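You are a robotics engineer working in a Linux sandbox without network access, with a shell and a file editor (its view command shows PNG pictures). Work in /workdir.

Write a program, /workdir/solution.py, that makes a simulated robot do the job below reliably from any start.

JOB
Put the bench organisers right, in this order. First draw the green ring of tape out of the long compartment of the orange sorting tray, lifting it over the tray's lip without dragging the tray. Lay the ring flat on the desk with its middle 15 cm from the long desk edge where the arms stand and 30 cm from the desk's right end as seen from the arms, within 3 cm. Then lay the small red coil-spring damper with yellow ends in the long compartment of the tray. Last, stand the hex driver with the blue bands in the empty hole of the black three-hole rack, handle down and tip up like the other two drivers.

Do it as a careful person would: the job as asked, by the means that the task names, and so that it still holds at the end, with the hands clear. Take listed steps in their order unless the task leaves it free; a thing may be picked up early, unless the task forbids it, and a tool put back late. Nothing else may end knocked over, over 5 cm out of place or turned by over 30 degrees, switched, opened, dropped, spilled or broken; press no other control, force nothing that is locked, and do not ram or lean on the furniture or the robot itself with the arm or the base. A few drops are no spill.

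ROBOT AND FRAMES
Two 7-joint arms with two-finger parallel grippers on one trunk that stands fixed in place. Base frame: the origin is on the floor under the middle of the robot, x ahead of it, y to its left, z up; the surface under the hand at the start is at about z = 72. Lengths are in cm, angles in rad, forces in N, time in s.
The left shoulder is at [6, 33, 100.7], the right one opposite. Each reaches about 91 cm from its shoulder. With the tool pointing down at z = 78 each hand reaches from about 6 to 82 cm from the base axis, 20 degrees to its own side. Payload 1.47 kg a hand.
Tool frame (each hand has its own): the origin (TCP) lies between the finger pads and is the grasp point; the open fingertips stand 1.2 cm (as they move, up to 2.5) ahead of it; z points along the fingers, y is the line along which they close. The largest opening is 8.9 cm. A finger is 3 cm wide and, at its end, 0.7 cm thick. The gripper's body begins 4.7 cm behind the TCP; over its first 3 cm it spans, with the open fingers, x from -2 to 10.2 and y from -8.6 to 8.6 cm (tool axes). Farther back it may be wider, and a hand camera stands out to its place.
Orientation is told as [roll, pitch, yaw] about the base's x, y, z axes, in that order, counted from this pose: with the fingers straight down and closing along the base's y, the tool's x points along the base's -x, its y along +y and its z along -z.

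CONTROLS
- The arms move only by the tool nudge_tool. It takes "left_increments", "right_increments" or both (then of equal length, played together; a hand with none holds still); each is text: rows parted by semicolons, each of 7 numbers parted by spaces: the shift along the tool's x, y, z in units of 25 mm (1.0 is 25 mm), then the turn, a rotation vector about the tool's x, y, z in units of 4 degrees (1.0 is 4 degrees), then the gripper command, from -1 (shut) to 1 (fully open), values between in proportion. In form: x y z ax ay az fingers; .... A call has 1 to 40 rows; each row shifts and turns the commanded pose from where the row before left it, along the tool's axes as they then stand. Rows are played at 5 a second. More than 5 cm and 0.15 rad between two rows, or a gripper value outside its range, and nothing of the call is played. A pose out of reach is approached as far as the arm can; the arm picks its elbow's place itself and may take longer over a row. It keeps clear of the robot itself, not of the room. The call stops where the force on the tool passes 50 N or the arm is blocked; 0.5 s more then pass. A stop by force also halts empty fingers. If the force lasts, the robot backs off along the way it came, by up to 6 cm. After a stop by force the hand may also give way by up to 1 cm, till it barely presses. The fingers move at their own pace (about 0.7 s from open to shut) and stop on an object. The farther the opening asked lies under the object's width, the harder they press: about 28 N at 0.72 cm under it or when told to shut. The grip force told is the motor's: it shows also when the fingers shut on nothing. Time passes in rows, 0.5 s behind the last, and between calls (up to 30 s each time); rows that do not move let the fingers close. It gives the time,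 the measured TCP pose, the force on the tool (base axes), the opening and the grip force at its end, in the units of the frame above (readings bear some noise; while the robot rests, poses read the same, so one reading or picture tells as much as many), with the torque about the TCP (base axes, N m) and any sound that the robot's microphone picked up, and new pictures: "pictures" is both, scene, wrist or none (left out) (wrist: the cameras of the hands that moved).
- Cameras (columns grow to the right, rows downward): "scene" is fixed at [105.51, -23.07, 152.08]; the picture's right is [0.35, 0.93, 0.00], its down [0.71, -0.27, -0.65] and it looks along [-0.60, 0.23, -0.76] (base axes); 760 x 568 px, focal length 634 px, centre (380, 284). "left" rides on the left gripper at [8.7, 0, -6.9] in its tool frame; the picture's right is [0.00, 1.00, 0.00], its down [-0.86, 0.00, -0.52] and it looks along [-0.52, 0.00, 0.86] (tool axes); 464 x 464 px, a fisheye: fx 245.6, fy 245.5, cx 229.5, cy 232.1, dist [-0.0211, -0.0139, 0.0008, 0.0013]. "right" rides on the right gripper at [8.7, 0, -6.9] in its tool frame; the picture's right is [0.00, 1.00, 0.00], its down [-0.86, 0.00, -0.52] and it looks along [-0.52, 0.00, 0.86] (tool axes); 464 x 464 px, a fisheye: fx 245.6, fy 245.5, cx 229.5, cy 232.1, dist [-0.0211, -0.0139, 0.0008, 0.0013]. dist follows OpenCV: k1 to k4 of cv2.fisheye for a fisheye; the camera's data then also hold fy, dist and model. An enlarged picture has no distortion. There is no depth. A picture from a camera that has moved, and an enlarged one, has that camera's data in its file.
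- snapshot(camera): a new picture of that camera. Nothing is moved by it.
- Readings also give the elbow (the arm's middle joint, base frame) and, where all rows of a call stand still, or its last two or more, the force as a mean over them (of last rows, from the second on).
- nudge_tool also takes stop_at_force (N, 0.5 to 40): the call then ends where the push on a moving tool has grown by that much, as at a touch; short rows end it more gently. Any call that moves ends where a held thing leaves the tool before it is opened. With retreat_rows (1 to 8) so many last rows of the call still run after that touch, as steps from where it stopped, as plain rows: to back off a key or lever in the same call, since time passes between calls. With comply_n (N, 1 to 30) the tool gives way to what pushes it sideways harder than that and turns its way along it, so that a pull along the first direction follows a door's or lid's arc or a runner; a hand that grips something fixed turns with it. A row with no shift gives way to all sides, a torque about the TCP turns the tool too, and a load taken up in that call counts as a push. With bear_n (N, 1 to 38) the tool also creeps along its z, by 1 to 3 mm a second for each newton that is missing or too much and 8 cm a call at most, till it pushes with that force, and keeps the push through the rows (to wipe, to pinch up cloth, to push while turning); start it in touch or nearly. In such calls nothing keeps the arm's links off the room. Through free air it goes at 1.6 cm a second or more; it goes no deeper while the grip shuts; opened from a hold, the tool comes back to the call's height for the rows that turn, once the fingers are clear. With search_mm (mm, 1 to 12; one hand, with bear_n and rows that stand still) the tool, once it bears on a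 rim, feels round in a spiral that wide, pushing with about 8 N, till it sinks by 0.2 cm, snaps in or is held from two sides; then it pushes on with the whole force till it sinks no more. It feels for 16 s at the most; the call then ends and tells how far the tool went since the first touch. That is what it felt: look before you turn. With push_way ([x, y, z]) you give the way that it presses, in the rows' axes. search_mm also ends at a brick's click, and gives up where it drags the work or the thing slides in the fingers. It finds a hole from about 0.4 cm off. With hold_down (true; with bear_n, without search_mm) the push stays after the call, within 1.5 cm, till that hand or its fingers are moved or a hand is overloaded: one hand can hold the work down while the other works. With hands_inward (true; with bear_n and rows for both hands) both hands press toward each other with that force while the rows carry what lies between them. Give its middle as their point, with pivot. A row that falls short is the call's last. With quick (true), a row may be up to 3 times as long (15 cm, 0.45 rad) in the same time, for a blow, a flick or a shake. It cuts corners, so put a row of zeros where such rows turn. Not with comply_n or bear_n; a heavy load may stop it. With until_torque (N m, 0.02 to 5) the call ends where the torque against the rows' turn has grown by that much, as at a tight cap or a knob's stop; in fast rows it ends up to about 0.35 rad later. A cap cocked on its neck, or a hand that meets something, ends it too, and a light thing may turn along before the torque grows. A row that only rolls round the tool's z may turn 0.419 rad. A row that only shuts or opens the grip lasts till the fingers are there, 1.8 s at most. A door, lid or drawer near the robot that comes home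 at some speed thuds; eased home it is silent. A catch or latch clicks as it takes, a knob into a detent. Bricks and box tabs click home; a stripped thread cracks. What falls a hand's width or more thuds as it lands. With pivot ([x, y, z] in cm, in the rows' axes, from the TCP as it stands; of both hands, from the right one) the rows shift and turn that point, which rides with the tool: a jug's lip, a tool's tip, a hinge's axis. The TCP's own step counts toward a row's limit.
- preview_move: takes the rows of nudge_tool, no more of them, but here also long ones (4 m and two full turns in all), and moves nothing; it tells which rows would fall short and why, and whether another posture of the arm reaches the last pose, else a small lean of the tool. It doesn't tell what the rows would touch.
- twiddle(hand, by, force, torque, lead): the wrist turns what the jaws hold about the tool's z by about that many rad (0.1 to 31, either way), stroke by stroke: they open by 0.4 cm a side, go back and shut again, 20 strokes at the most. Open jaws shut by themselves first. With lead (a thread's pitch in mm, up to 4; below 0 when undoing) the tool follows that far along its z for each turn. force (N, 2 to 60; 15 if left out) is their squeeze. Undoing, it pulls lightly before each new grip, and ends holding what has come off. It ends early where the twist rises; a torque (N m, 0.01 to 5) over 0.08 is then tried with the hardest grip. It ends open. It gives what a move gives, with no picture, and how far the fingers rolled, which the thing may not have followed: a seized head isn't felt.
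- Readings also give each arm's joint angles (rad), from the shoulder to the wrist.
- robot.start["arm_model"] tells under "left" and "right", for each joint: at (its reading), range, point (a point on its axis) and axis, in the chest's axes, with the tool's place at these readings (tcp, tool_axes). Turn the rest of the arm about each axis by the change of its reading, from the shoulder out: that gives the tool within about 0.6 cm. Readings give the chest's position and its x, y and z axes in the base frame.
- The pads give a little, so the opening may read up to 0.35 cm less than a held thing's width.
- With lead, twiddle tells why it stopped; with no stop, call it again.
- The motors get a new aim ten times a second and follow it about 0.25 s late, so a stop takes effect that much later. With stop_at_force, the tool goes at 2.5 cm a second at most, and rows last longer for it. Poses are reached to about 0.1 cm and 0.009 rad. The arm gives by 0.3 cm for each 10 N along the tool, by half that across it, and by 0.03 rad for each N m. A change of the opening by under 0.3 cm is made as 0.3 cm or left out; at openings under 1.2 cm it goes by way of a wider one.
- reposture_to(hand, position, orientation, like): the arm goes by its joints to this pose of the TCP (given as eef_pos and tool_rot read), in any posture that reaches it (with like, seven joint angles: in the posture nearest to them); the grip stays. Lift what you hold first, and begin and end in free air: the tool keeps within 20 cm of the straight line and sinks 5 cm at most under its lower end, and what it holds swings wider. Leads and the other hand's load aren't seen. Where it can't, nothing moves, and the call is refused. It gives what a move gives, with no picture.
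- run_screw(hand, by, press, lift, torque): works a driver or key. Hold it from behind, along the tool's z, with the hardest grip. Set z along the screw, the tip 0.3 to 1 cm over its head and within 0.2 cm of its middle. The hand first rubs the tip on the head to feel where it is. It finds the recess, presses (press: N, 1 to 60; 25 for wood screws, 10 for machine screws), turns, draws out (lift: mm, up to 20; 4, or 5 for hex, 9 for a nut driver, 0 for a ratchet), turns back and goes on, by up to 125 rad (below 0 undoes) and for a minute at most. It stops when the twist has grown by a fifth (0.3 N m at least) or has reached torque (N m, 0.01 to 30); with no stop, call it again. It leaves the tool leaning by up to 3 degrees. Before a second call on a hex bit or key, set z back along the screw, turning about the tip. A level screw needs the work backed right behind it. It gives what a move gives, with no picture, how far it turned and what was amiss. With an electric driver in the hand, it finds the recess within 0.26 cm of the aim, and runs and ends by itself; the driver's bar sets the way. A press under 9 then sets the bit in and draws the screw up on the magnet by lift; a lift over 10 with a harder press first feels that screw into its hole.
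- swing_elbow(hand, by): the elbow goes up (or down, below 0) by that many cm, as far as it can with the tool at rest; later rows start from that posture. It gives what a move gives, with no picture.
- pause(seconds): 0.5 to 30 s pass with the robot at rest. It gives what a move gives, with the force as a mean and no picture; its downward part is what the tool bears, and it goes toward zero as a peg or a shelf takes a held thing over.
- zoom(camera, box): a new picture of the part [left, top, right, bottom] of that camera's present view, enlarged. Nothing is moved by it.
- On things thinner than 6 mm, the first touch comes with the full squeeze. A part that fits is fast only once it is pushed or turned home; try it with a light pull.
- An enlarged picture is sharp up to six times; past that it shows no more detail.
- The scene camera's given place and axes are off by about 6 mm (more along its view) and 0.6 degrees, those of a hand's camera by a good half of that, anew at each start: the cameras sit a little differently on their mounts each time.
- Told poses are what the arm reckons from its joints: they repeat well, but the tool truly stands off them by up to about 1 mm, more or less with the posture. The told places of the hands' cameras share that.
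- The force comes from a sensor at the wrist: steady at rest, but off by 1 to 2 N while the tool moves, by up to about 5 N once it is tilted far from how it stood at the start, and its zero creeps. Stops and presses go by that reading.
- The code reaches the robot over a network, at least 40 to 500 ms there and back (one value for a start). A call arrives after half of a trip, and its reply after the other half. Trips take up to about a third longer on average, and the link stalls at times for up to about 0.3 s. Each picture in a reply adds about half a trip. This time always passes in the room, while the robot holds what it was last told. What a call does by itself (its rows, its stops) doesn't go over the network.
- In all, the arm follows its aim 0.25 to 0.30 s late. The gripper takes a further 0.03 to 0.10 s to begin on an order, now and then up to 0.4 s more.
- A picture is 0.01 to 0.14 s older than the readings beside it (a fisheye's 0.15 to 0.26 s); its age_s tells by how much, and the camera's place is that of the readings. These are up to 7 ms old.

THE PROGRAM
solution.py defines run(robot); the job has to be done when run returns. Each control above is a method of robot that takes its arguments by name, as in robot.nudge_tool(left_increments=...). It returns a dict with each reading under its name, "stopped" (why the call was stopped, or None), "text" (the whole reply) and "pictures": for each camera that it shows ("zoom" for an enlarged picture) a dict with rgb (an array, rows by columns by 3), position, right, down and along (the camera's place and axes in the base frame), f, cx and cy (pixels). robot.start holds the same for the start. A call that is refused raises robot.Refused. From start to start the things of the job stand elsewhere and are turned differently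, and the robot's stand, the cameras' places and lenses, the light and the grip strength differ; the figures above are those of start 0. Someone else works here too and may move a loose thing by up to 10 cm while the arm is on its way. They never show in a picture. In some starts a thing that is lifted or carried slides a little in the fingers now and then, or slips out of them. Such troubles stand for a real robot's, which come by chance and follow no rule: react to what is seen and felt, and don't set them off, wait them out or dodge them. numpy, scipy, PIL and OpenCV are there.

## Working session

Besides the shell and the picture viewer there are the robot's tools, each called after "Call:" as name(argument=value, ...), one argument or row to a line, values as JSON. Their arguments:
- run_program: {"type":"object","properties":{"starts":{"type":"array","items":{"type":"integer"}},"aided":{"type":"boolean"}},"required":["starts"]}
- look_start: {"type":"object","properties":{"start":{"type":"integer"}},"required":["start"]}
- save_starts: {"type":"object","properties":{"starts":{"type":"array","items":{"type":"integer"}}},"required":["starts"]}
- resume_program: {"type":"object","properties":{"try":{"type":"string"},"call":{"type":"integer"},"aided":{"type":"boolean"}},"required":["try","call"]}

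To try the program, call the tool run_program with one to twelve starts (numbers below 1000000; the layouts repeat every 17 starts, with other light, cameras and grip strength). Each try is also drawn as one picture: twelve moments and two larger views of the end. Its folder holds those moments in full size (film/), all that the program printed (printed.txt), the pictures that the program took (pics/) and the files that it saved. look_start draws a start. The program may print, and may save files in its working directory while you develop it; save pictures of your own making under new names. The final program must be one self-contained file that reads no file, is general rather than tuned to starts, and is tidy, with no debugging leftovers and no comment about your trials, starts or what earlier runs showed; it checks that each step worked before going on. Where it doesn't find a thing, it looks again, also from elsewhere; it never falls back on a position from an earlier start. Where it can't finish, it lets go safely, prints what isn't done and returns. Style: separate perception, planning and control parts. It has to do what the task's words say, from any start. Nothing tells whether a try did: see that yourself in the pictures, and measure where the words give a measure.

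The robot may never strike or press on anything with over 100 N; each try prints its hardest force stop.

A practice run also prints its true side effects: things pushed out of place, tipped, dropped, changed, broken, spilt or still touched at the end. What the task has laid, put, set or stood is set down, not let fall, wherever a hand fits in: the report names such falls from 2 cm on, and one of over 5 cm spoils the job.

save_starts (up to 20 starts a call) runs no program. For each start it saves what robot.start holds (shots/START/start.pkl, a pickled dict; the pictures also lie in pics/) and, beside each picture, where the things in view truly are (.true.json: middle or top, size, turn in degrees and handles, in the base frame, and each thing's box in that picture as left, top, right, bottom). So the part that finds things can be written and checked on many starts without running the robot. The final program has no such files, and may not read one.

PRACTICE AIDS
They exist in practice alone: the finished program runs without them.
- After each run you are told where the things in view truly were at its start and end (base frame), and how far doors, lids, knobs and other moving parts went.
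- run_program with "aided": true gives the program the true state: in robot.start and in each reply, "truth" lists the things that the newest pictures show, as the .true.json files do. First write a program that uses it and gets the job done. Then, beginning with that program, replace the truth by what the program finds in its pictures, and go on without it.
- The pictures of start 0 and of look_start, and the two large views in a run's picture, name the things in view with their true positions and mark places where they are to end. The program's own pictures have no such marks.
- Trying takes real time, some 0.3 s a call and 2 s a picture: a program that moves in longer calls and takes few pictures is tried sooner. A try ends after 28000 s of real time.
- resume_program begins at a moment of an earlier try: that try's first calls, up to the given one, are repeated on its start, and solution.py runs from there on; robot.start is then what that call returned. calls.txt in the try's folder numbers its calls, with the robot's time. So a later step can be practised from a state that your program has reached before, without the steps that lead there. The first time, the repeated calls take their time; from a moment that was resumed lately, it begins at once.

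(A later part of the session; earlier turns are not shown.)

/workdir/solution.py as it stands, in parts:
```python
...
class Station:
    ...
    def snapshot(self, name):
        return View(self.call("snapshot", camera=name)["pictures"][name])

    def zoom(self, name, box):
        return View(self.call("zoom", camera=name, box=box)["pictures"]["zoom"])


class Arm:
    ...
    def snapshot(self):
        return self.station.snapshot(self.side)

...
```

Call:
run_program(
  starts=[10,14,3,13],
  aided=true,
)

```text
start 10: the program ran to its end; ended at 194 s after 125 calls; force stops 0; side effects: none; picture: runs/006_start10/film.png
truly, at the start (base frame, cm): insulating tape middle [38.7, 0.0, 73.3], turned -90.0 degrees; desk front top [32.0, 28.0, 72.0], turned -90.0 degrees; spare damper middle [23.6, 32.3, 72.7], turned -74.0 degrees; sorting tray top [38.7, 0.0, 72.4], turned -90.0 degrees; blue banded hex driver middle [30.4, -32.0, 72.8], turned -90.0 degrees; left rack hole top [63.0, -38.8, 72.4], turned -90.0 degrees; charger start button middle [64.2, 8.1, 76.2], slid to -0.0 (shut 0.0, open 0.2); charger mode dial middle [64.2, 11.4, 77.0], turned to 35.0 degrees (shut -35.0, open 35.0); cell checker middle [53.0, 1.0, 73.2], turned -98.0 degrees; cleaning toothbrush middle [48.5, -30.0, 72.8], turned -87.0 degrees; measuring cup middle [62.5, -7.5, 75.0], turned -90.0 degrees; dusting brush middle [53.0, -30.0, 72.8], turned -82.0 degrees; battery charger middle [67.0, 13.0, 74.6], turned -90.0 degrees; sponge middle [53.0, -11.0, 73.6]; bottle cap middle [62.5, -29.0, 82.7], turned -90.0 degrees; balance board middle [58.5, 17.5, 72.8], turned -90.0 degrees
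truly, at the end (base frame, cm): insulating tape middle [33.0, -20.0, 72.9], turned -90.0 degrees; desk front top [32.0, 28.0, 72.0], turned -90.0 degrees; spare damper middle [23.6, 32.3, 72.7], turned -74.0 degrees; sorting tray top [38.7, 0.0, 72.4], turned -90.0 degrees; blue banded hex driver middle [63.1, -38.7, 80.8], turned 91.0 degrees; left rack hole top [63.0, -38.8, 72.4], turned -90.0 degrees; bottle cap middle [62.5, -29.0, 82.7], turned -90.0 degrees; red banded hex driver middle [63.0, -42.0, 80.8], turned -89.0 degrees; silver banded hex driver middle [63.0, -45.2, 80.8], turned -90.0 degrees; shock oil bottle middle [62.5, -29.0, 77.6], turned -90.0 degrees; driver rack middle [63.0, -42.0, 74.5], turned -90.0 degrees; dusting brush middle [53.0, -30.0, 72.8], turned -82.0 degrees; cleaning toothbrush middle [48.5, -30.0, 72.8], turned -87.0 degrees; kitchen scale tare button middle [68.4, -25.5, 73.9], slid to -0.0 (shut 0.0, open 0.2); large sealing ring middle [53.6, 56.3, 72.9], turned -90.0 degrees; sponge middle [53.0, -11.0, 73.6]
truly, parts that move: charger start button slides from 0 (shut) to 2 (open) mm: -0 at the start, -0 to -0 on the way, -0 at the end; charger mode dial turns from -35 (shut) to 35 (open) degrees: 35 at the start, 35 to 35 on the way, 35 at the end; parts box a lid turns from 0 (shut) to 120 (open) degrees: -0 at the start, -0 to -0 on the way, -0 at the end; parts box b lid turns from 0 (shut) to 120 (open) degrees: -0 at the start, -0 to -0 on the way, -0 at the end; front left suspension arm turns from 0 (shut) to 16 (open) degrees: -0 at the start, -0 to -0 on the way, -0 at the end; left steering knuckle turns from -22 (shut) to 22 (open) degrees: -0 at the start, -0 to -0 on the way, -0 at the end; front left axle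 turns from 0 (shut) to 360 (open) degrees: -0 at the start, -0 to -0 on the way, -0 at the end; kitchen scale tare button slides from 0 (shut) to 2 (open) mm: -0 at the start, -0 to -0 on the way, -0 at the end
-2.1  2.6 -2.1 -1.1 -1.2] 4.05 143.8 
rep r [ 32.7 -31.9  87.2] [ 1.5  1.1 -2.1  2.8 -1.9 -1.2 -1.3] 4.05 145.1 
nud r [ 30.6 -32.   84.1] [ 1.6  1.  -2.   2.9 -1.9 -1.1 -1.4] 4.05 146.4 
nud r [ 30.7 -32.   76.6] [ 1.4  0.9 -1.7  3.  -1.5 -0.9 -1.7] 4.05 148.3 
nud r [ 30.8 -32.   74.7] [ 1.3  0.8 -1.6  3.  -1.3 -0.9 -1.8] 4.05 151.5 stopped in row 12 (right hand): the force on the tool changed by as much as was asked; the commanded pose now lies on the row's line, as far along as 
  *held blue banded hex driver [0.81 0.04 1.91] -90.0 90 1.64 153.0
nud r [ 30.7 -32.   74.8] [ 1.4  0.8 -1.6  3.  -1.3 -0.9 -1.8] 1.64 153.0 
nud r [ 30.7 -31.9  79.9] [ 1.5  0.9 -1.9  2.9 -1.7 -1.  -1.6] 1.64 155.8 
nud r [ 33.5 -32.9  80.8] [ 1.3  1.  -1.7  2.6 -1.9 -1.1 -0.9] 1.64 157.6 
rep r [ 35.  -33.3  81.2] [ 1.1  0.8 -1.5  2.4 -2.2 -1.  -0.5] 1.64 159.1 
rep r [ 36.3 -33.7  81.7] [ 0.9  0.7 -1.3  2.3 -2.3 -1.  -0.2] 1.64 161.3 
rep r [ 37.7 -34.1  82.1] [ 0.6  0.6 -1.1  2.2 -2.4 -1.1  0.1] 1.64 163.4 
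  *held blue banded hex driver [ 0.67 -0.16  1.93] -162.0 54 1.64 164.7
rep r [ 39.2 -34.7  82.6] [ 0.4  0.6 -0.8  2.1 -2.4 -1.1  0.3] 1.64 164.7 
rep r [ 40.6 -35.1  83. ] [ 0.1  0.5 -0.6  2.1 -2.4 -1.1  0.4] 1.64 166.0 
rep r [ 42.  -35.5  83.4] [-0.2  0.5 -0.4  2.1 -2.3 -1.1  0.5] 1.64 167.3 
nud r [ 44.8 -36.6  84.4] [-0.3  0.5 -0.4  2.2 -2.  -1.1  0.5] 1.64 169.0 
rep r [ 46.3 -37.   84.7] [-0.7  0.4 -0.1  2.4 -1.8 -1.   0.4] 1.64 170.3 
rep r [ 47.7 -37.4  85.2] [-0.9  0.4  0.2  2.6 -1.5 -0.9  0.2] 1.64 171.7 
rep r [ 49.1 -37.9  85.6] [-1.2  0.5  0.5  2.7 -1.  -0.9 -0.2] 1.64 173.2 
rep r [ 50.5 -38.4  86.1] [-1.3  0.7  0.8  2.8 -0.6 -1.1 -0.6] 1.64 174.8 
rep r [ 51.9 -38.8  86.5] [-1.2  1.   0.9  2.8 -0.2 -1.4 -0.9] 1.64 176.2 
rep r [ 56.4 -38.8  86.5] [-1.2  1.2  1.   2.7 -0.2 -1.3 -1. ] 1.64 178.3 
nud r [ 61.  -38.9  86.6] [-1.2  1.2  1.1  2.5 -0.1 -1.2 -1. ] 1.64 180.1 
nud r [ 60.9 -38.8  86.6] [-1.2  1.2  1.1  2.5 -0.1 -1.2 -1. ] 1.64 181.1 
  over [-0.1  0.1 14.4] 0
nud r [ 61.1 -38.8  80.5] [-1.1  1.3  0.9  2.4 -0.3 -1.2 -1. ] 1.64 187.2 stopped in row 23 (right hand): the force on the tool changed by as much as was asked; the commanded pose now lies on the row's line, as far along as 
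  depth [ 0.11       -0.02       -0.00351999]
nud r [ 61.  -38.8  80.5] [-1.1  1.3  0.9  2.4 -0.3 -1.2 -1. ] 2.44 188.9 
nud r [ 55.2 -38.8  82.1] [-1.2  1.3  0.9  2.6 -0.3 -1.3 -1. ] 2.44 190.9 
nud r [ 55.3 -38.8 100. ] [-1.6  0.7  1.6  2.8  0.2 -1.  -0.8] 2.44 193.4

start 14: the program crashed; ended at 36 s after 25 calls; force stops 0; side effects: none; picture: runs/006_start14/film.png
truly, at the start (base frame, cm): insulating tape middle [69.8, 15.1, 73.3], turned -135.0 degrees; desk front top [84.8, 39.6, 72.0], turned -135.0 degrees; spare damper middle [74.4, 43.2, 72.7], turned -59.0 degrees; sorting tray top [69.8, 15.1, 72.4], turned -135.0 degrees; blue banded hex driver middle [41.3, -1.7, 72.8], turned -135.0 degrees; left rack hole top [59.5, -29.5, 72.4], turned -135.0 degrees; bottle cap middle [66.1, -22.3, 82.7], turned -135.0 degrees; cleaning toothbrush middle [55.5, -13.1, 72.8], turned -132.0 degrees; dusting brush middle [58.7, -16.3, 72.8], turned -127.0 degrees; red banded hex driver middle [57.3, -31.8, 80.8], turned -135.0 degrees; silver banded hex driver middle [55.0, -34.1, 80.8], turned -135.0 degrees; shock oil bottle middle [66.1, -22.3, 77.6], turned -135.0 degrees; ball bearing middle [61.3, 17.5, 72.6], turned -135.0 degrees; driver rack middle [57.3, -31.8, 74.5], turned -135.0 degrees; ball bearing middle [62.2, 19.8, 72.6], turned -135.0 degrees; ball bearing middle [63.8, 17.1, 72.6], turned -135.0 degrees
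truly, at the end (base frame, cm): insulating tape middle [51.6, 4.9, 72.9], turned -135.0 degrees; desk front top [84.8, 39.6, 72.0], turned -135.0 degrees; spare damper middle [74.4, 43.2, 72.7], turned -59.0 degrees; sorting tray top [69.8, 15.1, 72.4], turned -135.0 degrees; blue banded hex driver middle [41.3, -1.7, 72.8], turned -135.0 degrees; left rack hole top [59.5, -29.5, 72.4], turned -135.0 degrees; ball bearing middle [61.3, 17.5, 72.6], turned -135.0 degrees; ball bearing middle [63.8, 17.1, 72.6], turned -135.0 degrees; cleaning toothbrush middle [55.5, -13.1, 72.8], turned -132.0 degrees; ball bearing middle [62.2, 19.8, 72.6], turned -135.0 degrees; sorting tray middle [67.2, 17.7, 73.1], turned -135.0 degrees; sponge middle [72.1, -2.8, 73.6]; rod end middle [66.9, 20.9, 72.6], turned -60.0 degrees; dusting brush middle [58.7, -16.3, 72.8], turned -127.0 degrees; bottle cap middle [66.1, -22.3, 82.7], turned -135.0 degrees; rod end middle [68.3, 21.5, 72.6], turned -145.0 degrees
truly, parts that move: kitchen scale tare button slides from 0 (shut) to 2 (open) mm: -0 at the start, -0 to -0 on the way, -0 at the end
3  2.2 -0.1  1.5 -2.4] 8.88 4.0 
rep l [ 32.   55.1 104. ] [ 0.6 -0.9 -0.9  2.2 -0.6  1.6 -2.4] 8.88 5.8 
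rep r [ 32. -55. 104.] [ 0.6 -0.9 -0.9  2.2 -0.6  1.6 -2.4] 8.88 7.5 
  plans [('left', 0.31), ('left', 0.17)]
rep l [ 52.9  42.1 115.4] [ 0.5 -0.1 -0.6  1.6 -0.2  1.5 -1.5] 8.88 10.4 
rep l [69.8 15.1 97. ] [ 0.4  0.8 -0.2  1.   0.2  1.4 -0.6] 8.88 12.6 
nud l [69.7 15.1 82.1] [ 0.4  0.8 -0.2  1.3  0.2  1.1 -0.6] 8.0 14.7 
nud l [69.8 15.2 77.1] [ 0.4  0.9 -0.2  1.3  0.2  1.  -0.6] 8.0 16.2 
nud l [69.7 15.1 74.7] [ 0.4  0.9 -0.2  1.3  0.2  0.9 -0.6] 8.0 19.4 
  *held insulating tape [ 0.03 -0.06  1.45] -135.0 0 6.2 20.7
nud l [69.7 15.1 74.8] [ 0.4  0.9 -0.2  1.3  0.2  0.9 -0.6] 6.2 20.7 
nud l [69.8 15.1 79.1] [ 0.4  0.9 -0.2  1.3  0.2  1.  -0.6] 6.2 22.8 
nud l [51.6  5.  79.1] [ 0.7  0.5 -0.2  2.   0.1  0.7 -0.3] 6.2 26.6 
nud l [51.6  4.9 75.4] [ 0.7  0.5 -0.2  2.   0.1  0.6 -0.3] 6.2 28.5 
nud l [51.6  4.9 74.4] [ 0.7  0.6 -0.2  2.   0.1  0.6 -0.3] 6.2 30.9 stopped in row 8 (left hand): the force on the tool changed by as much as was asked; the commanded pose now lies on the row's line, as far along as th
nud l [51.6  4.9 74.4] [ 0.7  0.6 -0.2  2.   0.1  0.6 -0.3] 8.0 32.3 
nud l [51.6  4.9 84. ] [ 0.7  0.4 -0.2  1.9  0.1  0.8 -0.3] 8.0 34.1 
nud l [51.6  4.9 97. ] [ 0.7  0.2 -0.2  1.8  0.   1.2 -0.3] 8.0 35.8 
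  plans []
  SETBACK no plan
Traceback (most recent call last):
  File "solution.py", line 558, in simple
    pl,a,s,l=best(opts)
             ~~~~^^^^^^
  File "solution.py", line 547, in best
    if not o: raise Setback('no plan')
              ^^^^^^^^^^^^^^^^^^^^^^^^
<run_path>.Setback: no plan

During handling of the above exception, another exception occurred:

Traceback (most recent call last):
  File "solution.py", line 582, in run
    simple(st,'spare damper',['left','right'],None,tc('comp')[0],tc('comp')[1],74.7,4,0,2.6,75.0)
    ~~~~~~^^^^^^^^^^^^^^^^^^^^^^^^^^^^^^^^^^^^^^^^^^^^^^^^^^^^^^^^^^^^^^^^^^^^^^^^^^^^^^^^^^^^^^^
  File "solution.py", line 571, in simple
    print('  SETBACK',x); TAG[0]=name+' setback'; a.set_fingers(w0); rise(a); a.snapshot(); st.snapshot('scene')
                                                  ^
UnboundLocalError: cannot access local variable 'a' where it is not associated with a value

start 3: the program ran to its end; ended at 131 s after 91 calls; force stops 0; side effects: none; picture: runs/006_start3/film.png
truly, at the start (base frame, cm): insulating tape middle [43.7, 15.0, 73.3], turned -90.0 degrees; desk front top [37.0, 43.0, 72.0], turned -90.0 degrees; spare damper middle [32.5, 28.2, 72.7], turned 178.0 degrees; sorting tray top [43.7, 15.0, 72.4], turned -90.0 degrees; blue banded hex driver middle [35.4, -17.0, 72.8], turned -90.0 degrees; left rack hole top [68.0, -23.8, 72.4], turned -90.0 degrees; bottle cap middle [67.5, -14.0, 82.7], turned -90.0 degrees; dusting brush middle [58.0, -15.0, 72.8], turned -82.0 degrees; cleaning toothbrush middle [53.5, -15.0, 72.8], turned -87.0 degrees; shock oil bottle middle [67.5, -14.0, 77.6], turned -90.0 degrees; red banded hex driver middle [68.0, -27.0, 80.8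], turned -90.0 degrees; silver banded hex driver middle [68.0, -30.2, 80.8], turned -90.0 degrees; driver rack middle [68.0, -27.0, 74.5], turned -90.0 degrees; kitchen scale tare button middle [73.4, -10.5, 73.9], slid to -0.0 (shut 0.0, open 0.2); sponge middle [58.0, 4.0, 73.6]; rod end middle [38.1, 18.5, 72.6], turned -100.0 degrees
truly, at the end (base frame, cm): insulating tape middle [38.0, -4.9, 72.9], turned -90.0 degrees; desk front top [37.0, 43.0, 72.0], turned -90.0 degrees; spare damper middle [43.8, 15.2, 73.1], turned 90.0 degrees; sorting tray top [43.7, 15.0, 72.4], turned -90.0 degrees; blue banded hex driver middle [68.1, -23.7, 80.8], turned 89.0 degrees; left rack hole top [68.0, -23.8, 72.4], turned -90.0 degrees; bottle cap middle [67.5, -14.0, 82.7], turned -90.0 degrees; red banded hex driver middle [68.0, -27.0, 80.8], turned -89.0 degrees; silver banded hex driver middle [68.0, -30.2, 80.8], turned -90.0 degrees; shock oil bottle middle [67.5, -14.0, 77.6], turned -90.0 degrees; driver rack middle [68.0, -27.0, 74.5], turned -90.0 degrees; dusting brush middle [58.0, -15.0, 72.8], turned -82.0 degrees; cleaning toothbrush middle [53.5, -15.0, 72.8], turned -87.0 degrees; kitchen scale tare button middle [73.4, -10.5, 73.9], slid to -0.0 (shut 0.0, open 0.2); sponge middle [58.0, 4.0, 73.6]; kitchen scale middle [82.0, -5.0, 72.9], turned -90.0 degrees
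truly, parts that move: kitchen scale tare button slides from 0 (shut) to 2 (open) mm: -0 at the start, -0 to -0 on the way, -0 at the end; charger mode dial turns from -35 (shut) to 35 (open) degrees: 35 at the start, 35 to 35 on the way, 35 at the end
76.9 
rep r [ 52.8 -48.5 101.8] [-1.4  1.3  2.   1.7 -1.1  1.9 -1.5] 8.89 79.4 
rep r [ 68.  -32.6  97. ] [-0.7  1.2  1.7  1.2 -1.3  1.8 -1. ] 8.89 81.7 
rep r [ 68.3 -28.1  96.5] [-0.6  1.2  1.6  1.2 -1.2  1.8 -0.2] 8.89 83.7 
rep r [ 68.4 -23.7  96.4] [-0.5  1.1  1.6  1.1 -1.2  1.7  0.6] 8.89 85.5 
rep r [ 68.3 -19.4  96.6] [-0.4  1.1  1.4  1.1 -1.1  1.7  1.4] 8.89 87.2 
rep r [ 67.9 -15.1  97.1] [-0.3  1.   1.4  1.1 -1.   1.7  2.3] 8.89 89.7 
  plans [('right', 0.96), ('right', 1.09)]
rep r [ 73.5 -10.4 126.9] [-0.5  0.4  1.2  1.4 -1.4  0.7  1.4] 8.89 92.5 
rep r [ 57.3   1.7 119.9] [-0.8 -0.1  1.1  1.9 -1.9 -0.2  0.5] 8.89 94.5 
rep r [ 35.6 -16.9  97. ] [-1.  -0.7  1.1  2.2 -2.4 -1.1 -0.2] 8.89 96.3 
nud r [ 35.6 -17.1  84. ] [-1.2 -0.6  1.5  2.4 -2.3 -0.7 -0.3] 4.02 98.2 
nud r [ 35.8 -17.   76.6] [-1.5 -0.5  1.8  2.5 -2.1 -0.4 -0.5] 4.02 99.6 
nud r [ 35.7 -17.   74.7] [-1.6 -0.4  2.   2.6 -2.  -0.3 -0.7] 4.02 102.7 stopped in row 12 (right hand): the force on the tool changed by as much as was asked; the commanded pose now lies on the row's line, as far along as 
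  *held blue banded hex driver [0.83 0.01 1.9 ] -90.0 90 1.64 103.9
nud r [ 35.7 -17.   74.8] [-1.6 -0.5  2.   2.6 -2.  -0.3 -0.6] 1.64 103.9 
nud r [ 35.6 -17.   79.8] [-1.3 -0.5  1.6  2.5 -2.2 -0.6 -0.4] 1.64 106.8 
nud r [ 39.9 -18.4  81.1] [-1.8 -0.9  1.8  2.1 -2.1 -1.1  0.1] 1.64 108.8 
rep r [ 41.4 -18.8  81.6] [-2.  -0.8  2.   2.  -2.2 -1.1  0.3] 1.64 109.9 
rep r [ 42.8 -19.3  82. ] [-2.2 -0.7  2.1  2.  -2.2 -1.1  0.5] 1.64 111.0 
nud r [ 54.1 -22.9  85.5] [-2.4 -0.6  2.4  2.7 -0.5 -1.3  0.4] 1.64 114.9 
rep r [ 55.6 -23.3  86.1] [-2.3 -0.7  2.4  2.7 -0.1 -1.3  0.5] 1.64 116.1 
rep r [ 56.9 -23.9  86.5] [-2.  -1.   2.3  2.6  0.3 -1.2  0.7] 1.64 117.4 
rep r [ 61.5 -23.8  86.5] [-1.9 -1.1  2.1  2.5  0.2 -1.1  1. ] 1.64 118.8 
nud r [ 66.  -23.8  86.6] [-2.  -1.2  2.1  2.3  0.1 -1.   1. ] 1.64 120.0 
nud r [ 65.9 -23.8  86.5] [-2.  -1.2  2.1  2.3  0.1 -1.   1. ] 1.64 120.8 
  over [-0.1  0.  14.4] 1
nud r [ 66.  -23.7  80.6] [-2.  -1.3  2.2  2.2  0.3 -1.1  1. ] 1.64 126.3 stopped in row 23 (right hand): the force on the tool changed by as much as was asked; the commanded pose now lies on the row's line, as far along as 
  depth [0.04       0.07       0.01648001]
nud r [ 66.  -23.7  80.6] [-2.  -1.3  2.2  2.2  0.2 -1.1  1. ] 2.46 127.5 
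nud r [ 60.2 -23.8  82.1] [-1.9 -1.3  2.2  2.5  0.3 -1.2  1. ] 2.46 129.3 
nud r [ 60.1 -23.8 100. ] [-1.6 -0.7  1.7  2.6 -0.1 -0.9  0.8] 2.46 131.3

start 13: the program ran to its end; ended at 127 s after 95 calls; force stops 0; side effects: none; picture: runs/006_start13/film.png
truly, at the start (base frame, cm): insulating tape middle [38.7, 5.0, 73.3], turned -90.0 degrees; desk front top [32.0, 33.0, 72.0], turned -90.0 degrees; spare damper middle [23.5, 21.6, 72.7], turned 67.0 degrees; sorting tray top [38.7, 5.0, 72.4], turned -90.0 degrees; blue banded hex driver middle [30.4, -27.0, 72.8], turned -90.0 degrees; left rack hole top [63.0, -33.8, 72.4], turned -90.0 degrees; red banded hex driver middle [63.0, -37.0, 80.8], turned -90.0 degrees; silver banded hex driver middle [63.0, -40.2, 80.8], turned -90.0 degrees; bottle cap middle [62.5, -24.0, 82.7], turned -90.0 degrees; charger mode dial middle [64.2, 16.4, 77.0], turned to 35.0 degrees (shut -35.0, open 35.0); charger start button middle [64.2, 13.1, 76.2], slid to -0.0 (shut 0.0, open 0.2); cell checker middle [53.0, 6.0, 73.2], turned -98.0 degrees; driver rack middle [63.0, -37.0, 74.5], turned -90.0 degrees; shock oil bottle middle [62.5, -24.0, 77.6], turned -90.0 degrees; balance board middle [58.5, 22.5, 72.8], turned -90.0 degrees; battery charger middle [67.0, 18.0, 74.6], turned -90.0 degrees
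truly, at the end (base frame, cm): insulating tape middle [33.1, -15.0, 72.9], turned -90.0 degrees; desk front top [32.0, 33.0, 72.0], turned -90.0 degrees; spare damper middle [38.7, 5.0, 73.1], turned 90.0 degrees; sorting tray top [38.7, 5.0, 72.4], turned -90.0 degrees; blue banded hex driver middle [38.4, -24.1, 72.8], turned -91.0 degrees; left rack hole top [63.0, -33.8, 72.4], turned -90.0 degrees; bottle cap middle [62.5, -24.0, 82.7], turned -90.0 degrees; red banded hex driver middle [63.0, -37.0, 80.8], turned -90.0 degrees; silver banded hex driver middle [63.0, -40.2, 80.8], turned -90.0 degrees; shock oil bottle middle [62.5, -24.0, 77.6], turned -90.0 degrees; driver rack middle [63.0, -37.0, 74.5], turned -90.0 degrees; dusting brush middle [53.0, -25.0, 72.8], turned -82.0 degrees; cleaning toothbrush middle [48.5, -25.0, 72.8], turned -87.0 degrees; kitchen scale tare button middle [68.4, -20.5, 73.9], slid to -0.0 (shut 0.0, open 0.2); sponge middle [53.0, -6.0, 73.6]; kitchen scale middle [77.0, -15.0, 72.9], turned -90.0 degrees
truly, parts that move: charger mode dial turns from -35 (shut) to 35 (open) degrees: 35 at the start, 35 to 35 on the way, 35 at the end; charger start button slides from 0 (shut) to 2 (open) mm: -0 at the start, -0 to -0 on the way, -0 at the end; kitchen scale tare button slides from 0 (shut) to 2 (open) mm: -0 at the start, -0 to -0 on the way, -0 at the end
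 -1.9  1.5 -0.7  1.4  2.1] 8.88 81.2 
  plans [('right', 2.22)]
rep r [ 72.6 -26.2 115. ] [ 2.2 -0.3 -2.   1.8 -1.3  0.6  1.2] 8.88 83.7 
rep r [ 62.4 -16.6 111.9] [ 2.   0.2 -2.   2.  -1.8 -0.3  0.3] 8.88 85.6 
rep r [ 38.  -25.2  97. ] [ 1.9  0.7 -2.1  2.3 -2.4 -1.1 -0.6] 8.88 87.5 
nud r [ 30.7 -26.9  84. ] [ 2.1  0.6 -2.2  2.8 -2.2 -0.7 -0.8] 3.99 89.9 
  *moved blue banded hex driver [ 30.4 -27.   72.8] -90.0 -> [ 35.4 -25.1  72.8] -91.0 90 driver low 91.2
nud r [ 30.7 -27.1  76.7] [ 2.   0.2 -2.   2.9 -2.1 -0.2 -1. ] 3.99 91.2 
  *moved blue banded hex driver [ 35.4 -25.1  72.8] -91.0 -> [ 38.4 -24.1  72.8] -91.0 90 driver low 94.2
nud r [ 30.7 -27.   74.7] [ 2.   0.  -2.1  2.9 -2.1 -0.1 -1.1] 3.99 94.2 stopped in row 12 (right hand): the force on the tool changed by as much as was asked; the commanded pose now lies on the row's line, as far along as 
nud r [ 30.7 -26.9  74.7] [ 2.1  0.  -2.1  2.9 -2.2 -0.1 -1. ] 0.0 95.4 
nud r [ 30.7 -27.   80.1] [ 2.1  0.5 -2.1  2.8 -2.1 -0.5 -1. ] 0.0 97.4 
nud r [ 35.  -28.4  81.3] [ 1.3  0.8 -1.5  2.4 -2.2 -1.  -0.3] 0.0 99.3 
rep r [ 36.4 -28.8  81.8] [ 1.   0.6 -1.2  2.3 -2.3 -1.   0.1] 0.0 100.5 
rep r [ 37.8 -29.2  82.2] [ 0.7  0.5 -1.   2.2 -2.4 -1.   0.3] 0.0 101.7 
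rep r [ 39.2 -29.7  82.6] [ 0.4  0.5 -0.8  2.1 -2.4 -1.   0.4] 0.0 102.8 
rep r [ 40.7 -30.1  83.1] [ 0.2  0.5 -0.5  2.1 -2.4 -1.   0.6] 0.0 104.1 
nud r [ 43.4 -31.1  84. ] [-0.   0.5 -0.5  2.2 -2.  -1.1  0.5] 0.0 105.5 
rep r [ 44.9 -31.5  84.4] [-0.3  0.4 -0.3  2.3 -1.9 -1.   0.5] 0.0 106.7 
rep r [ 46.3 -32.   84.8] [-0.6  0.4  0.   2.5 -1.7 -0.9  0.3] 0.0 107.8 
rep r [ 47.7 -32.4  85.3] [-0.9  0.4  0.3  2.7 -1.3 -0.9  0. ] 0.0 109.1 
rep r [ 49.2 -32.9  85.7] [-1.1  0.5  0.6  2.8 -0.8 -1.  -0.3] 0.0 110.5 
rep r [ 50.5 -33.3  86.1] [-1.1  0.8  0.8  2.9 -0.3 -1.2 -0.6] 0.0 111.8 
rep r [ 51.9 -33.8  86.5] [-1.   1.1  1.   2.8 -0.1 -1.5 -0.9] 0.0 113.0 
rep r [ 56.5 -33.8  86.5] [-1.1  1.2  1.1  2.6 -0.  -1.4 -1. ] 0.0 114.2 
nud r [ 60.9 -33.8  86.6] [-1.   1.2  1.1  2.5 -0.  -1.3 -1. ] 0.0 115.5 
nud r [ 61.  -33.8  86.6] [-1.   1.2  1.1  2.5 -0.  -1.3 -1. ] 0.0 116.3 
  over [-24.6   9.7   0.4] 90
nud r [ 60.8 -33.8  79.6] [-0.9  1.4  0.9  2.4 -0.2 -1.4 -1. ] 0.0 122.0 
  depth [-0.1        -0.02       -0.98351999]
nud r [ 60.8 -33.8  79.6] [-0.9  1.4  0.9  2.4 -0.2 -1.4 -1. ] 2.41 123.2 
nud r [ 55.  -33.9  81.1] [-1.   1.3  0.9  2.6 -0.2 -1.5 -1. ] 2.41 125.0 
nud r [ 54.8 -33.8 100. ] [-1.4  0.9  1.7  2.8  0.4 -1.2 -1. ] 2.41 127.1
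```

```bash
cd /workdir; for d in $(ls -d runs/* | tail -4); do echo == $d; grep -v "^rep\|^nud" $d/printed.txt | cut -c1-170 | head -30; done
```

```text
== runs/006_start10
  plans [('right', 0.22), ('right', 0.21), ('left', 0.09), ('left', 0.19)]
  *held insulating tape [ 0.06 -0.01  1.37] -90.0 0 6.2 22.5
  plans [('left', 1.86), ('left', 1.83)]
  SETBACK the left arm fell short of its goal
  plans [('left', 1.79), ('left', 1.55)]
  SETBACK the left arm fell short of its goal
  plans [('left', 1.79), ('left', 1.55)]
  SETBACK the left arm fell short of its goal
  plans [('left', 1.79), ('left', 1.55)]
  SETBACK the left arm fell short of its goal
  *moved truck wheel [86.7 56.6 90.4] 21.0 -> [86.6 56.8 85.1] -16.0 0 spare damper setback 113.0
  plans [('right', 2.11), ('right', 2.74)]
  *held blue banded hex driver [0.81 0.04 1.91] -90.0 90 1.64 153.0
  *held blue banded hex driver [ 0.67 -0.16  1.93] -162.0 54 1.64 164.7
  over [-0.1  0.1 14.4] 0
  depth [ 0.11       -0.02       -0.00351999]
== runs/006_start13
  plans [('right', 0.16), ('right', 0.21), ('left', 0.09), ('left', 0.19)]
  *held insulating tape [-0.07  0.06  1.61] -90.0 0 6.2 21.0
  plans [('left', 0.92), ('left', 0.65)]
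  *held spare damper [0.08 0.02 2.07] 68.0 1 1.35 48.5
  plans [('right', 2.22)]
  *moved blue banded hex driver [ 30.4 -27.   72.8] -90.0 -> [ 35.4 -25.1  72.8] -91.0 90 driver low 91.2
  *moved blue banded hex driver [ 35.4 -25.1  72.8] -91.0 -> [ 38.4 -24.1  72.8] -91.0 90 driver low 94.2
  over [-24.6   9.7   0.4] 90
  depth [-0.1        -0.02       -0.98351999]
== runs/006_start14
  plans [('left', 0.31), ('left', 0.17)]
  *held insulating tape [ 0.03 -0.06  1.45] -135.0 0 6.2 20.7
  plans []
  SETBACK no plan
Traceback (most recent call last):
  File "solution.py", line 558, in simple
    pl,a,s,l=best(opts)
             ~~~~^^^^^^
  File "solution.py", line 547, in best
    if not o: raise Setback('no plan')
              ^^^^^^^^^^^^^^^^^^^^^^^^
<run_path>.Setback: no plan

During handling of the above exception, another exception occurred:

Traceback (most recent call last):
  File "solution.py", line 582, in run
    simple(st,'spare damper',['left','right'],None,tc('comp')[0],tc('comp')[1],74.7,4,0,2.6,75.0)
    ~~~~~~^^^^^^^^^^^^^^^^^^^^^^^^^^^^^^^^^^^^^^^^^^^^^^^^^^^^^^^^^^^^^^^^^^^^^^^^^^^^^^^^^^^^^^^
  File "solution.py", line 571, in simple
    print('  SETBACK',x); TAG[0]=name+' setback'; a.set_fingers(w0); rise(a); a.snapshot(); st.snapshot('scene')
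                                                  ^
UnboundLocalError: cannot access local variable 'a' where it is not associated with a value
== runs/006_start3
  plans [('right', 0.15), ('right', 0.24), ('left', 0.48), ('left', 0.18)]
  *held insulating tape [-0.   -0.04  1.52] -90.0 0 6.2 23.7
  plans [('left', 0.22), ('left', 0.45), ('right', 0.45), ('right', 0.91)]
  *held spare damper [-0.05  0.02  2.07] 178.0 2 1.36 57.7
  plans [('right', 0.96), ('right', 1.09)]
  *held blue banded hex driver [0.83 0.01 1.9 ] -90.0 90 1.64 103.9
  over [-0.1  0.  14.4] 1
  depth [0.04       0.07       0.01648001]
```

```bash
cd /workdir
grep -n -B6 "SETBACK" runs/006_start10/printed.txt | cut -c1-150 | head -16
```

```text
21-rep l [ 62.4   2.1 131.2] [-0.1 -0.   0.5  1.7 -1.3  0.  -0.4] 7.99 43.3 
22-rep l [ 56.6   9.8 116.3] [-1.  -0.3  1.1  1.9 -2.  -0.6  0.4] 7.99 45.3 
23-rep l [39.  31.7 97.1] [-1.8 -0.5  1.4  2.  -2.6 -1.2  1.3] 7.99 47.3 
24-nud l [23.6 32.3 82. ] [-1.1 -0.4  0.9  2.8 -2.6 -0.7  1.2] 4.0 50.4 
25-nud l [23.6 32.3 77. ] [-1.5 -0.2  1.3  2.8 -2.7 -0.4  1.3] 4.0 52.2 
26-nud l [23.7 32.3 76.5] [-1.6 -0.2  1.4  2.8 -2.6 -0.4  1.2] 4.0 55.8 
27:  SETBACK the left arm fell short of its goal
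--
30-nud l [39.  31.8 97. ] [-1.8 -0.4  1.5  2.  -2.7 -1.2  1.4] 4.0 60.7 
31-  plans [('left', 1.79), ('left', 1.55)]
32-rep l [39.  31.7 97. ] [-1.8 -0.6  1.4  2.  -2.6 -1.3  1.2] 4.0 63.3 
33-nud l [23.6 32.4 82. ] [-1.1 -0.4  0.9  2.8 -2.6 -0.7  1.2] 4.0 66.6 
34-nud l [23.6 32.3 77.1] [-1.4 -0.2  1.3  2.8 -2.7 -0.4  1.3] 4.0 68.4 
35-nud l [23.7 32.3 76.6] [-1.5 -0.1  1.4  2.8 -2.9 -0.4  1.5] 4.0 72.1 
36:  SETBACK the left arm fell short of its goal
--
```

```bash
cd /workdir; grep "52.2" runs/006_start10/calls.txt; cat > dev/probe4.py <<'E'
def run(robot):
    print(robot.start.keys())
    print(robot.preview_move(left_increments='0 0 1 0 0 0 -0.1')['text'])
    print(robot.preview_move(left_increments='0 0 0 0 0 0 -0.6;0 0 1 0 0 0 -0.6')['text'])
    r=robot.nudge_tool(left_increments=';'.join(['0 0 0.2 0 0 0 -0.1']*4)); print([l for l in r['text'].split('\n') if not l.startswith('right') and not l.startswith('chest')])
    robot.snapshot(camera='scene'); robot.zoom(camera='scene',box=[500,200,760,440])
E
cp dev/probe4.py solution.py
```

```text
32 52.2 s nudge_tool
```

Call:
resume_program(
  try="006_start10",
  call=32,
  aided=true,
)

```text
start 10: the program ran to its end; ended at 55 s after 5 calls; force stops 0; side effects: none; picture: runs/007_start10/film.png
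truly, at the start (base frame, cm): insulating tape middle [38.7, 0.0, 73.3], turned -90.0 degrees; desk front top [32.0, 28.0, 72.0], turned -90.0 degrees; spare damper middle [23.6, 32.3, 72.7], turned -74.0 degrees; sorting tray top [38.7, 0.0, 72.4], turned -90.0 degrees; blue banded hex driver middle [30.4, -32.0, 72.8], turned -90.0 degrees; left rack hole top [63.0, -38.8, 72.4], turned -90.0 degrees; charger start button middle [64.2, 8.1, 76.2], slid to -0.0 (shut 0.0, open 0.2); charger mode dial middle [64.2, 11.4, 77.0], turned to 35.0 degrees (shut -35.0, open 35.0); cell checker middle [53.0, 1.0, 73.2], turned -98.0 degrees; cleaning toothbrush middle [48.5, -30.0, 72.8], turned -87.0 degrees; measuring cup middle [62.5, -7.5, 75.0], turned -90.0 degrees; dusting brush middle [53.0, -30.0, 72.8], turned -82.0 degrees; battery charger middle [67.0, 13.0, 74.6], turned -90.0 degrees; sponge middle [53.0, -11.0, 73.6]; bottle cap middle [62.5, -29.0, 82.7], turned -90.0 degrees; balance board middle [58.5, 17.5, 72.8], turned -90.0 degrees
truly, at the end (base frame, cm): insulating tape middle [33.0, -20.0, 72.9], turned -90.0 degrees; desk front top [32.0, 28.0, 72.0], turned -90.0 degrees; spare damper middle [23.6, 32.3, 72.7], turned -74.0 degrees; sorting tray top [38.7, 0.0, 72.4], turned -90.0 degrees; blue banded hex driver middle [30.4, -32.0, 72.8], turned -90.0 degrees; left rack hole top [63.0, -38.8, 72.4], turned -90.0 degrees; rod end middle [30.2, 4.0, 72.6], turned -70.0 degrees; wheel nut middle [51.6, 24.3, 72.7], turned -90.0 degrees; wheel nut middle [51.6, 22.6, 72.7], turned -70.0 degrees; rod end middle [33.1, 3.5, 72.6], turned -100.0 degrees; parts dish middle [52.5, 23.4, 72.8], turned -90.0 degrees; wheel nut middle [53.4, 24.3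, 72.7], turned -50.0 degrees; wheel nut middle [53.4, 22.6, 72.7], turned -30.0 degrees; rod end middle [32.5, 2.1, 72.6], turned -15.0 degrees; sorting tray middle [35.0, 0.0, 73.1], turned -90.0 degrees; ball bearing middle [30.0, -2.0, 72.6], turned -90.0 degrees
truly, parts that move: charger start button slides from 0 (shut) to 2 (open) mm: -0 at the start, -0 to -0 on the way, -0 at the end; charger mode dial turns from -35 (shut) to 35 (open) degrees: 35 at the start, 35 to 35 on the way, 35 at the end
dict_keys(['stopped', 'text', 't', 'left_eef_pos', 'left_tool_rot', 'left_ft_force', 'left_wrist_torque', 'left_width', 'left_finger_force', 'left_joint angles', 'left_elbow', 'right_eef_pos', 'right_tool_rot', 'right_ft_force', 'right_wrist_torque', 'right_width', 'right_finger_force', 'right_joint angles', 'right_elbow', "left joints allow a turn about the tool's z of", 'chest position', 'chest axes', 'truth', 'pictures', 'arm_model'])
every row is in reach
every row is in reach
['t: 53.8', 'left_eef_pos: [23.62, 32.31, 77.0]', 'left_tool_rot: [-0.003, -0.006, 1.854]', 'left_ft_force: [-0.2, 0.0, -0.2]', 'left_wrist_torque: [-0.01, -0.02, 0.0]', 'left_width: 4.0', 'left_finger_force: 0.0', 'left_joint angles: [-1.457, -0.208, 1.314, 2.794, -2.669, -0.442, 1.272]', 'left_elbow: [10.5, 27.7, 129.61]', "left hand out of reach, approached as far as the arm can: row 1 (row 1: the arm would meet the robot's body; short by 0.5 cm and 0.0 rad)", "left joints allow a turn about the tool's z of: [1.571, -0.349]"]
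```

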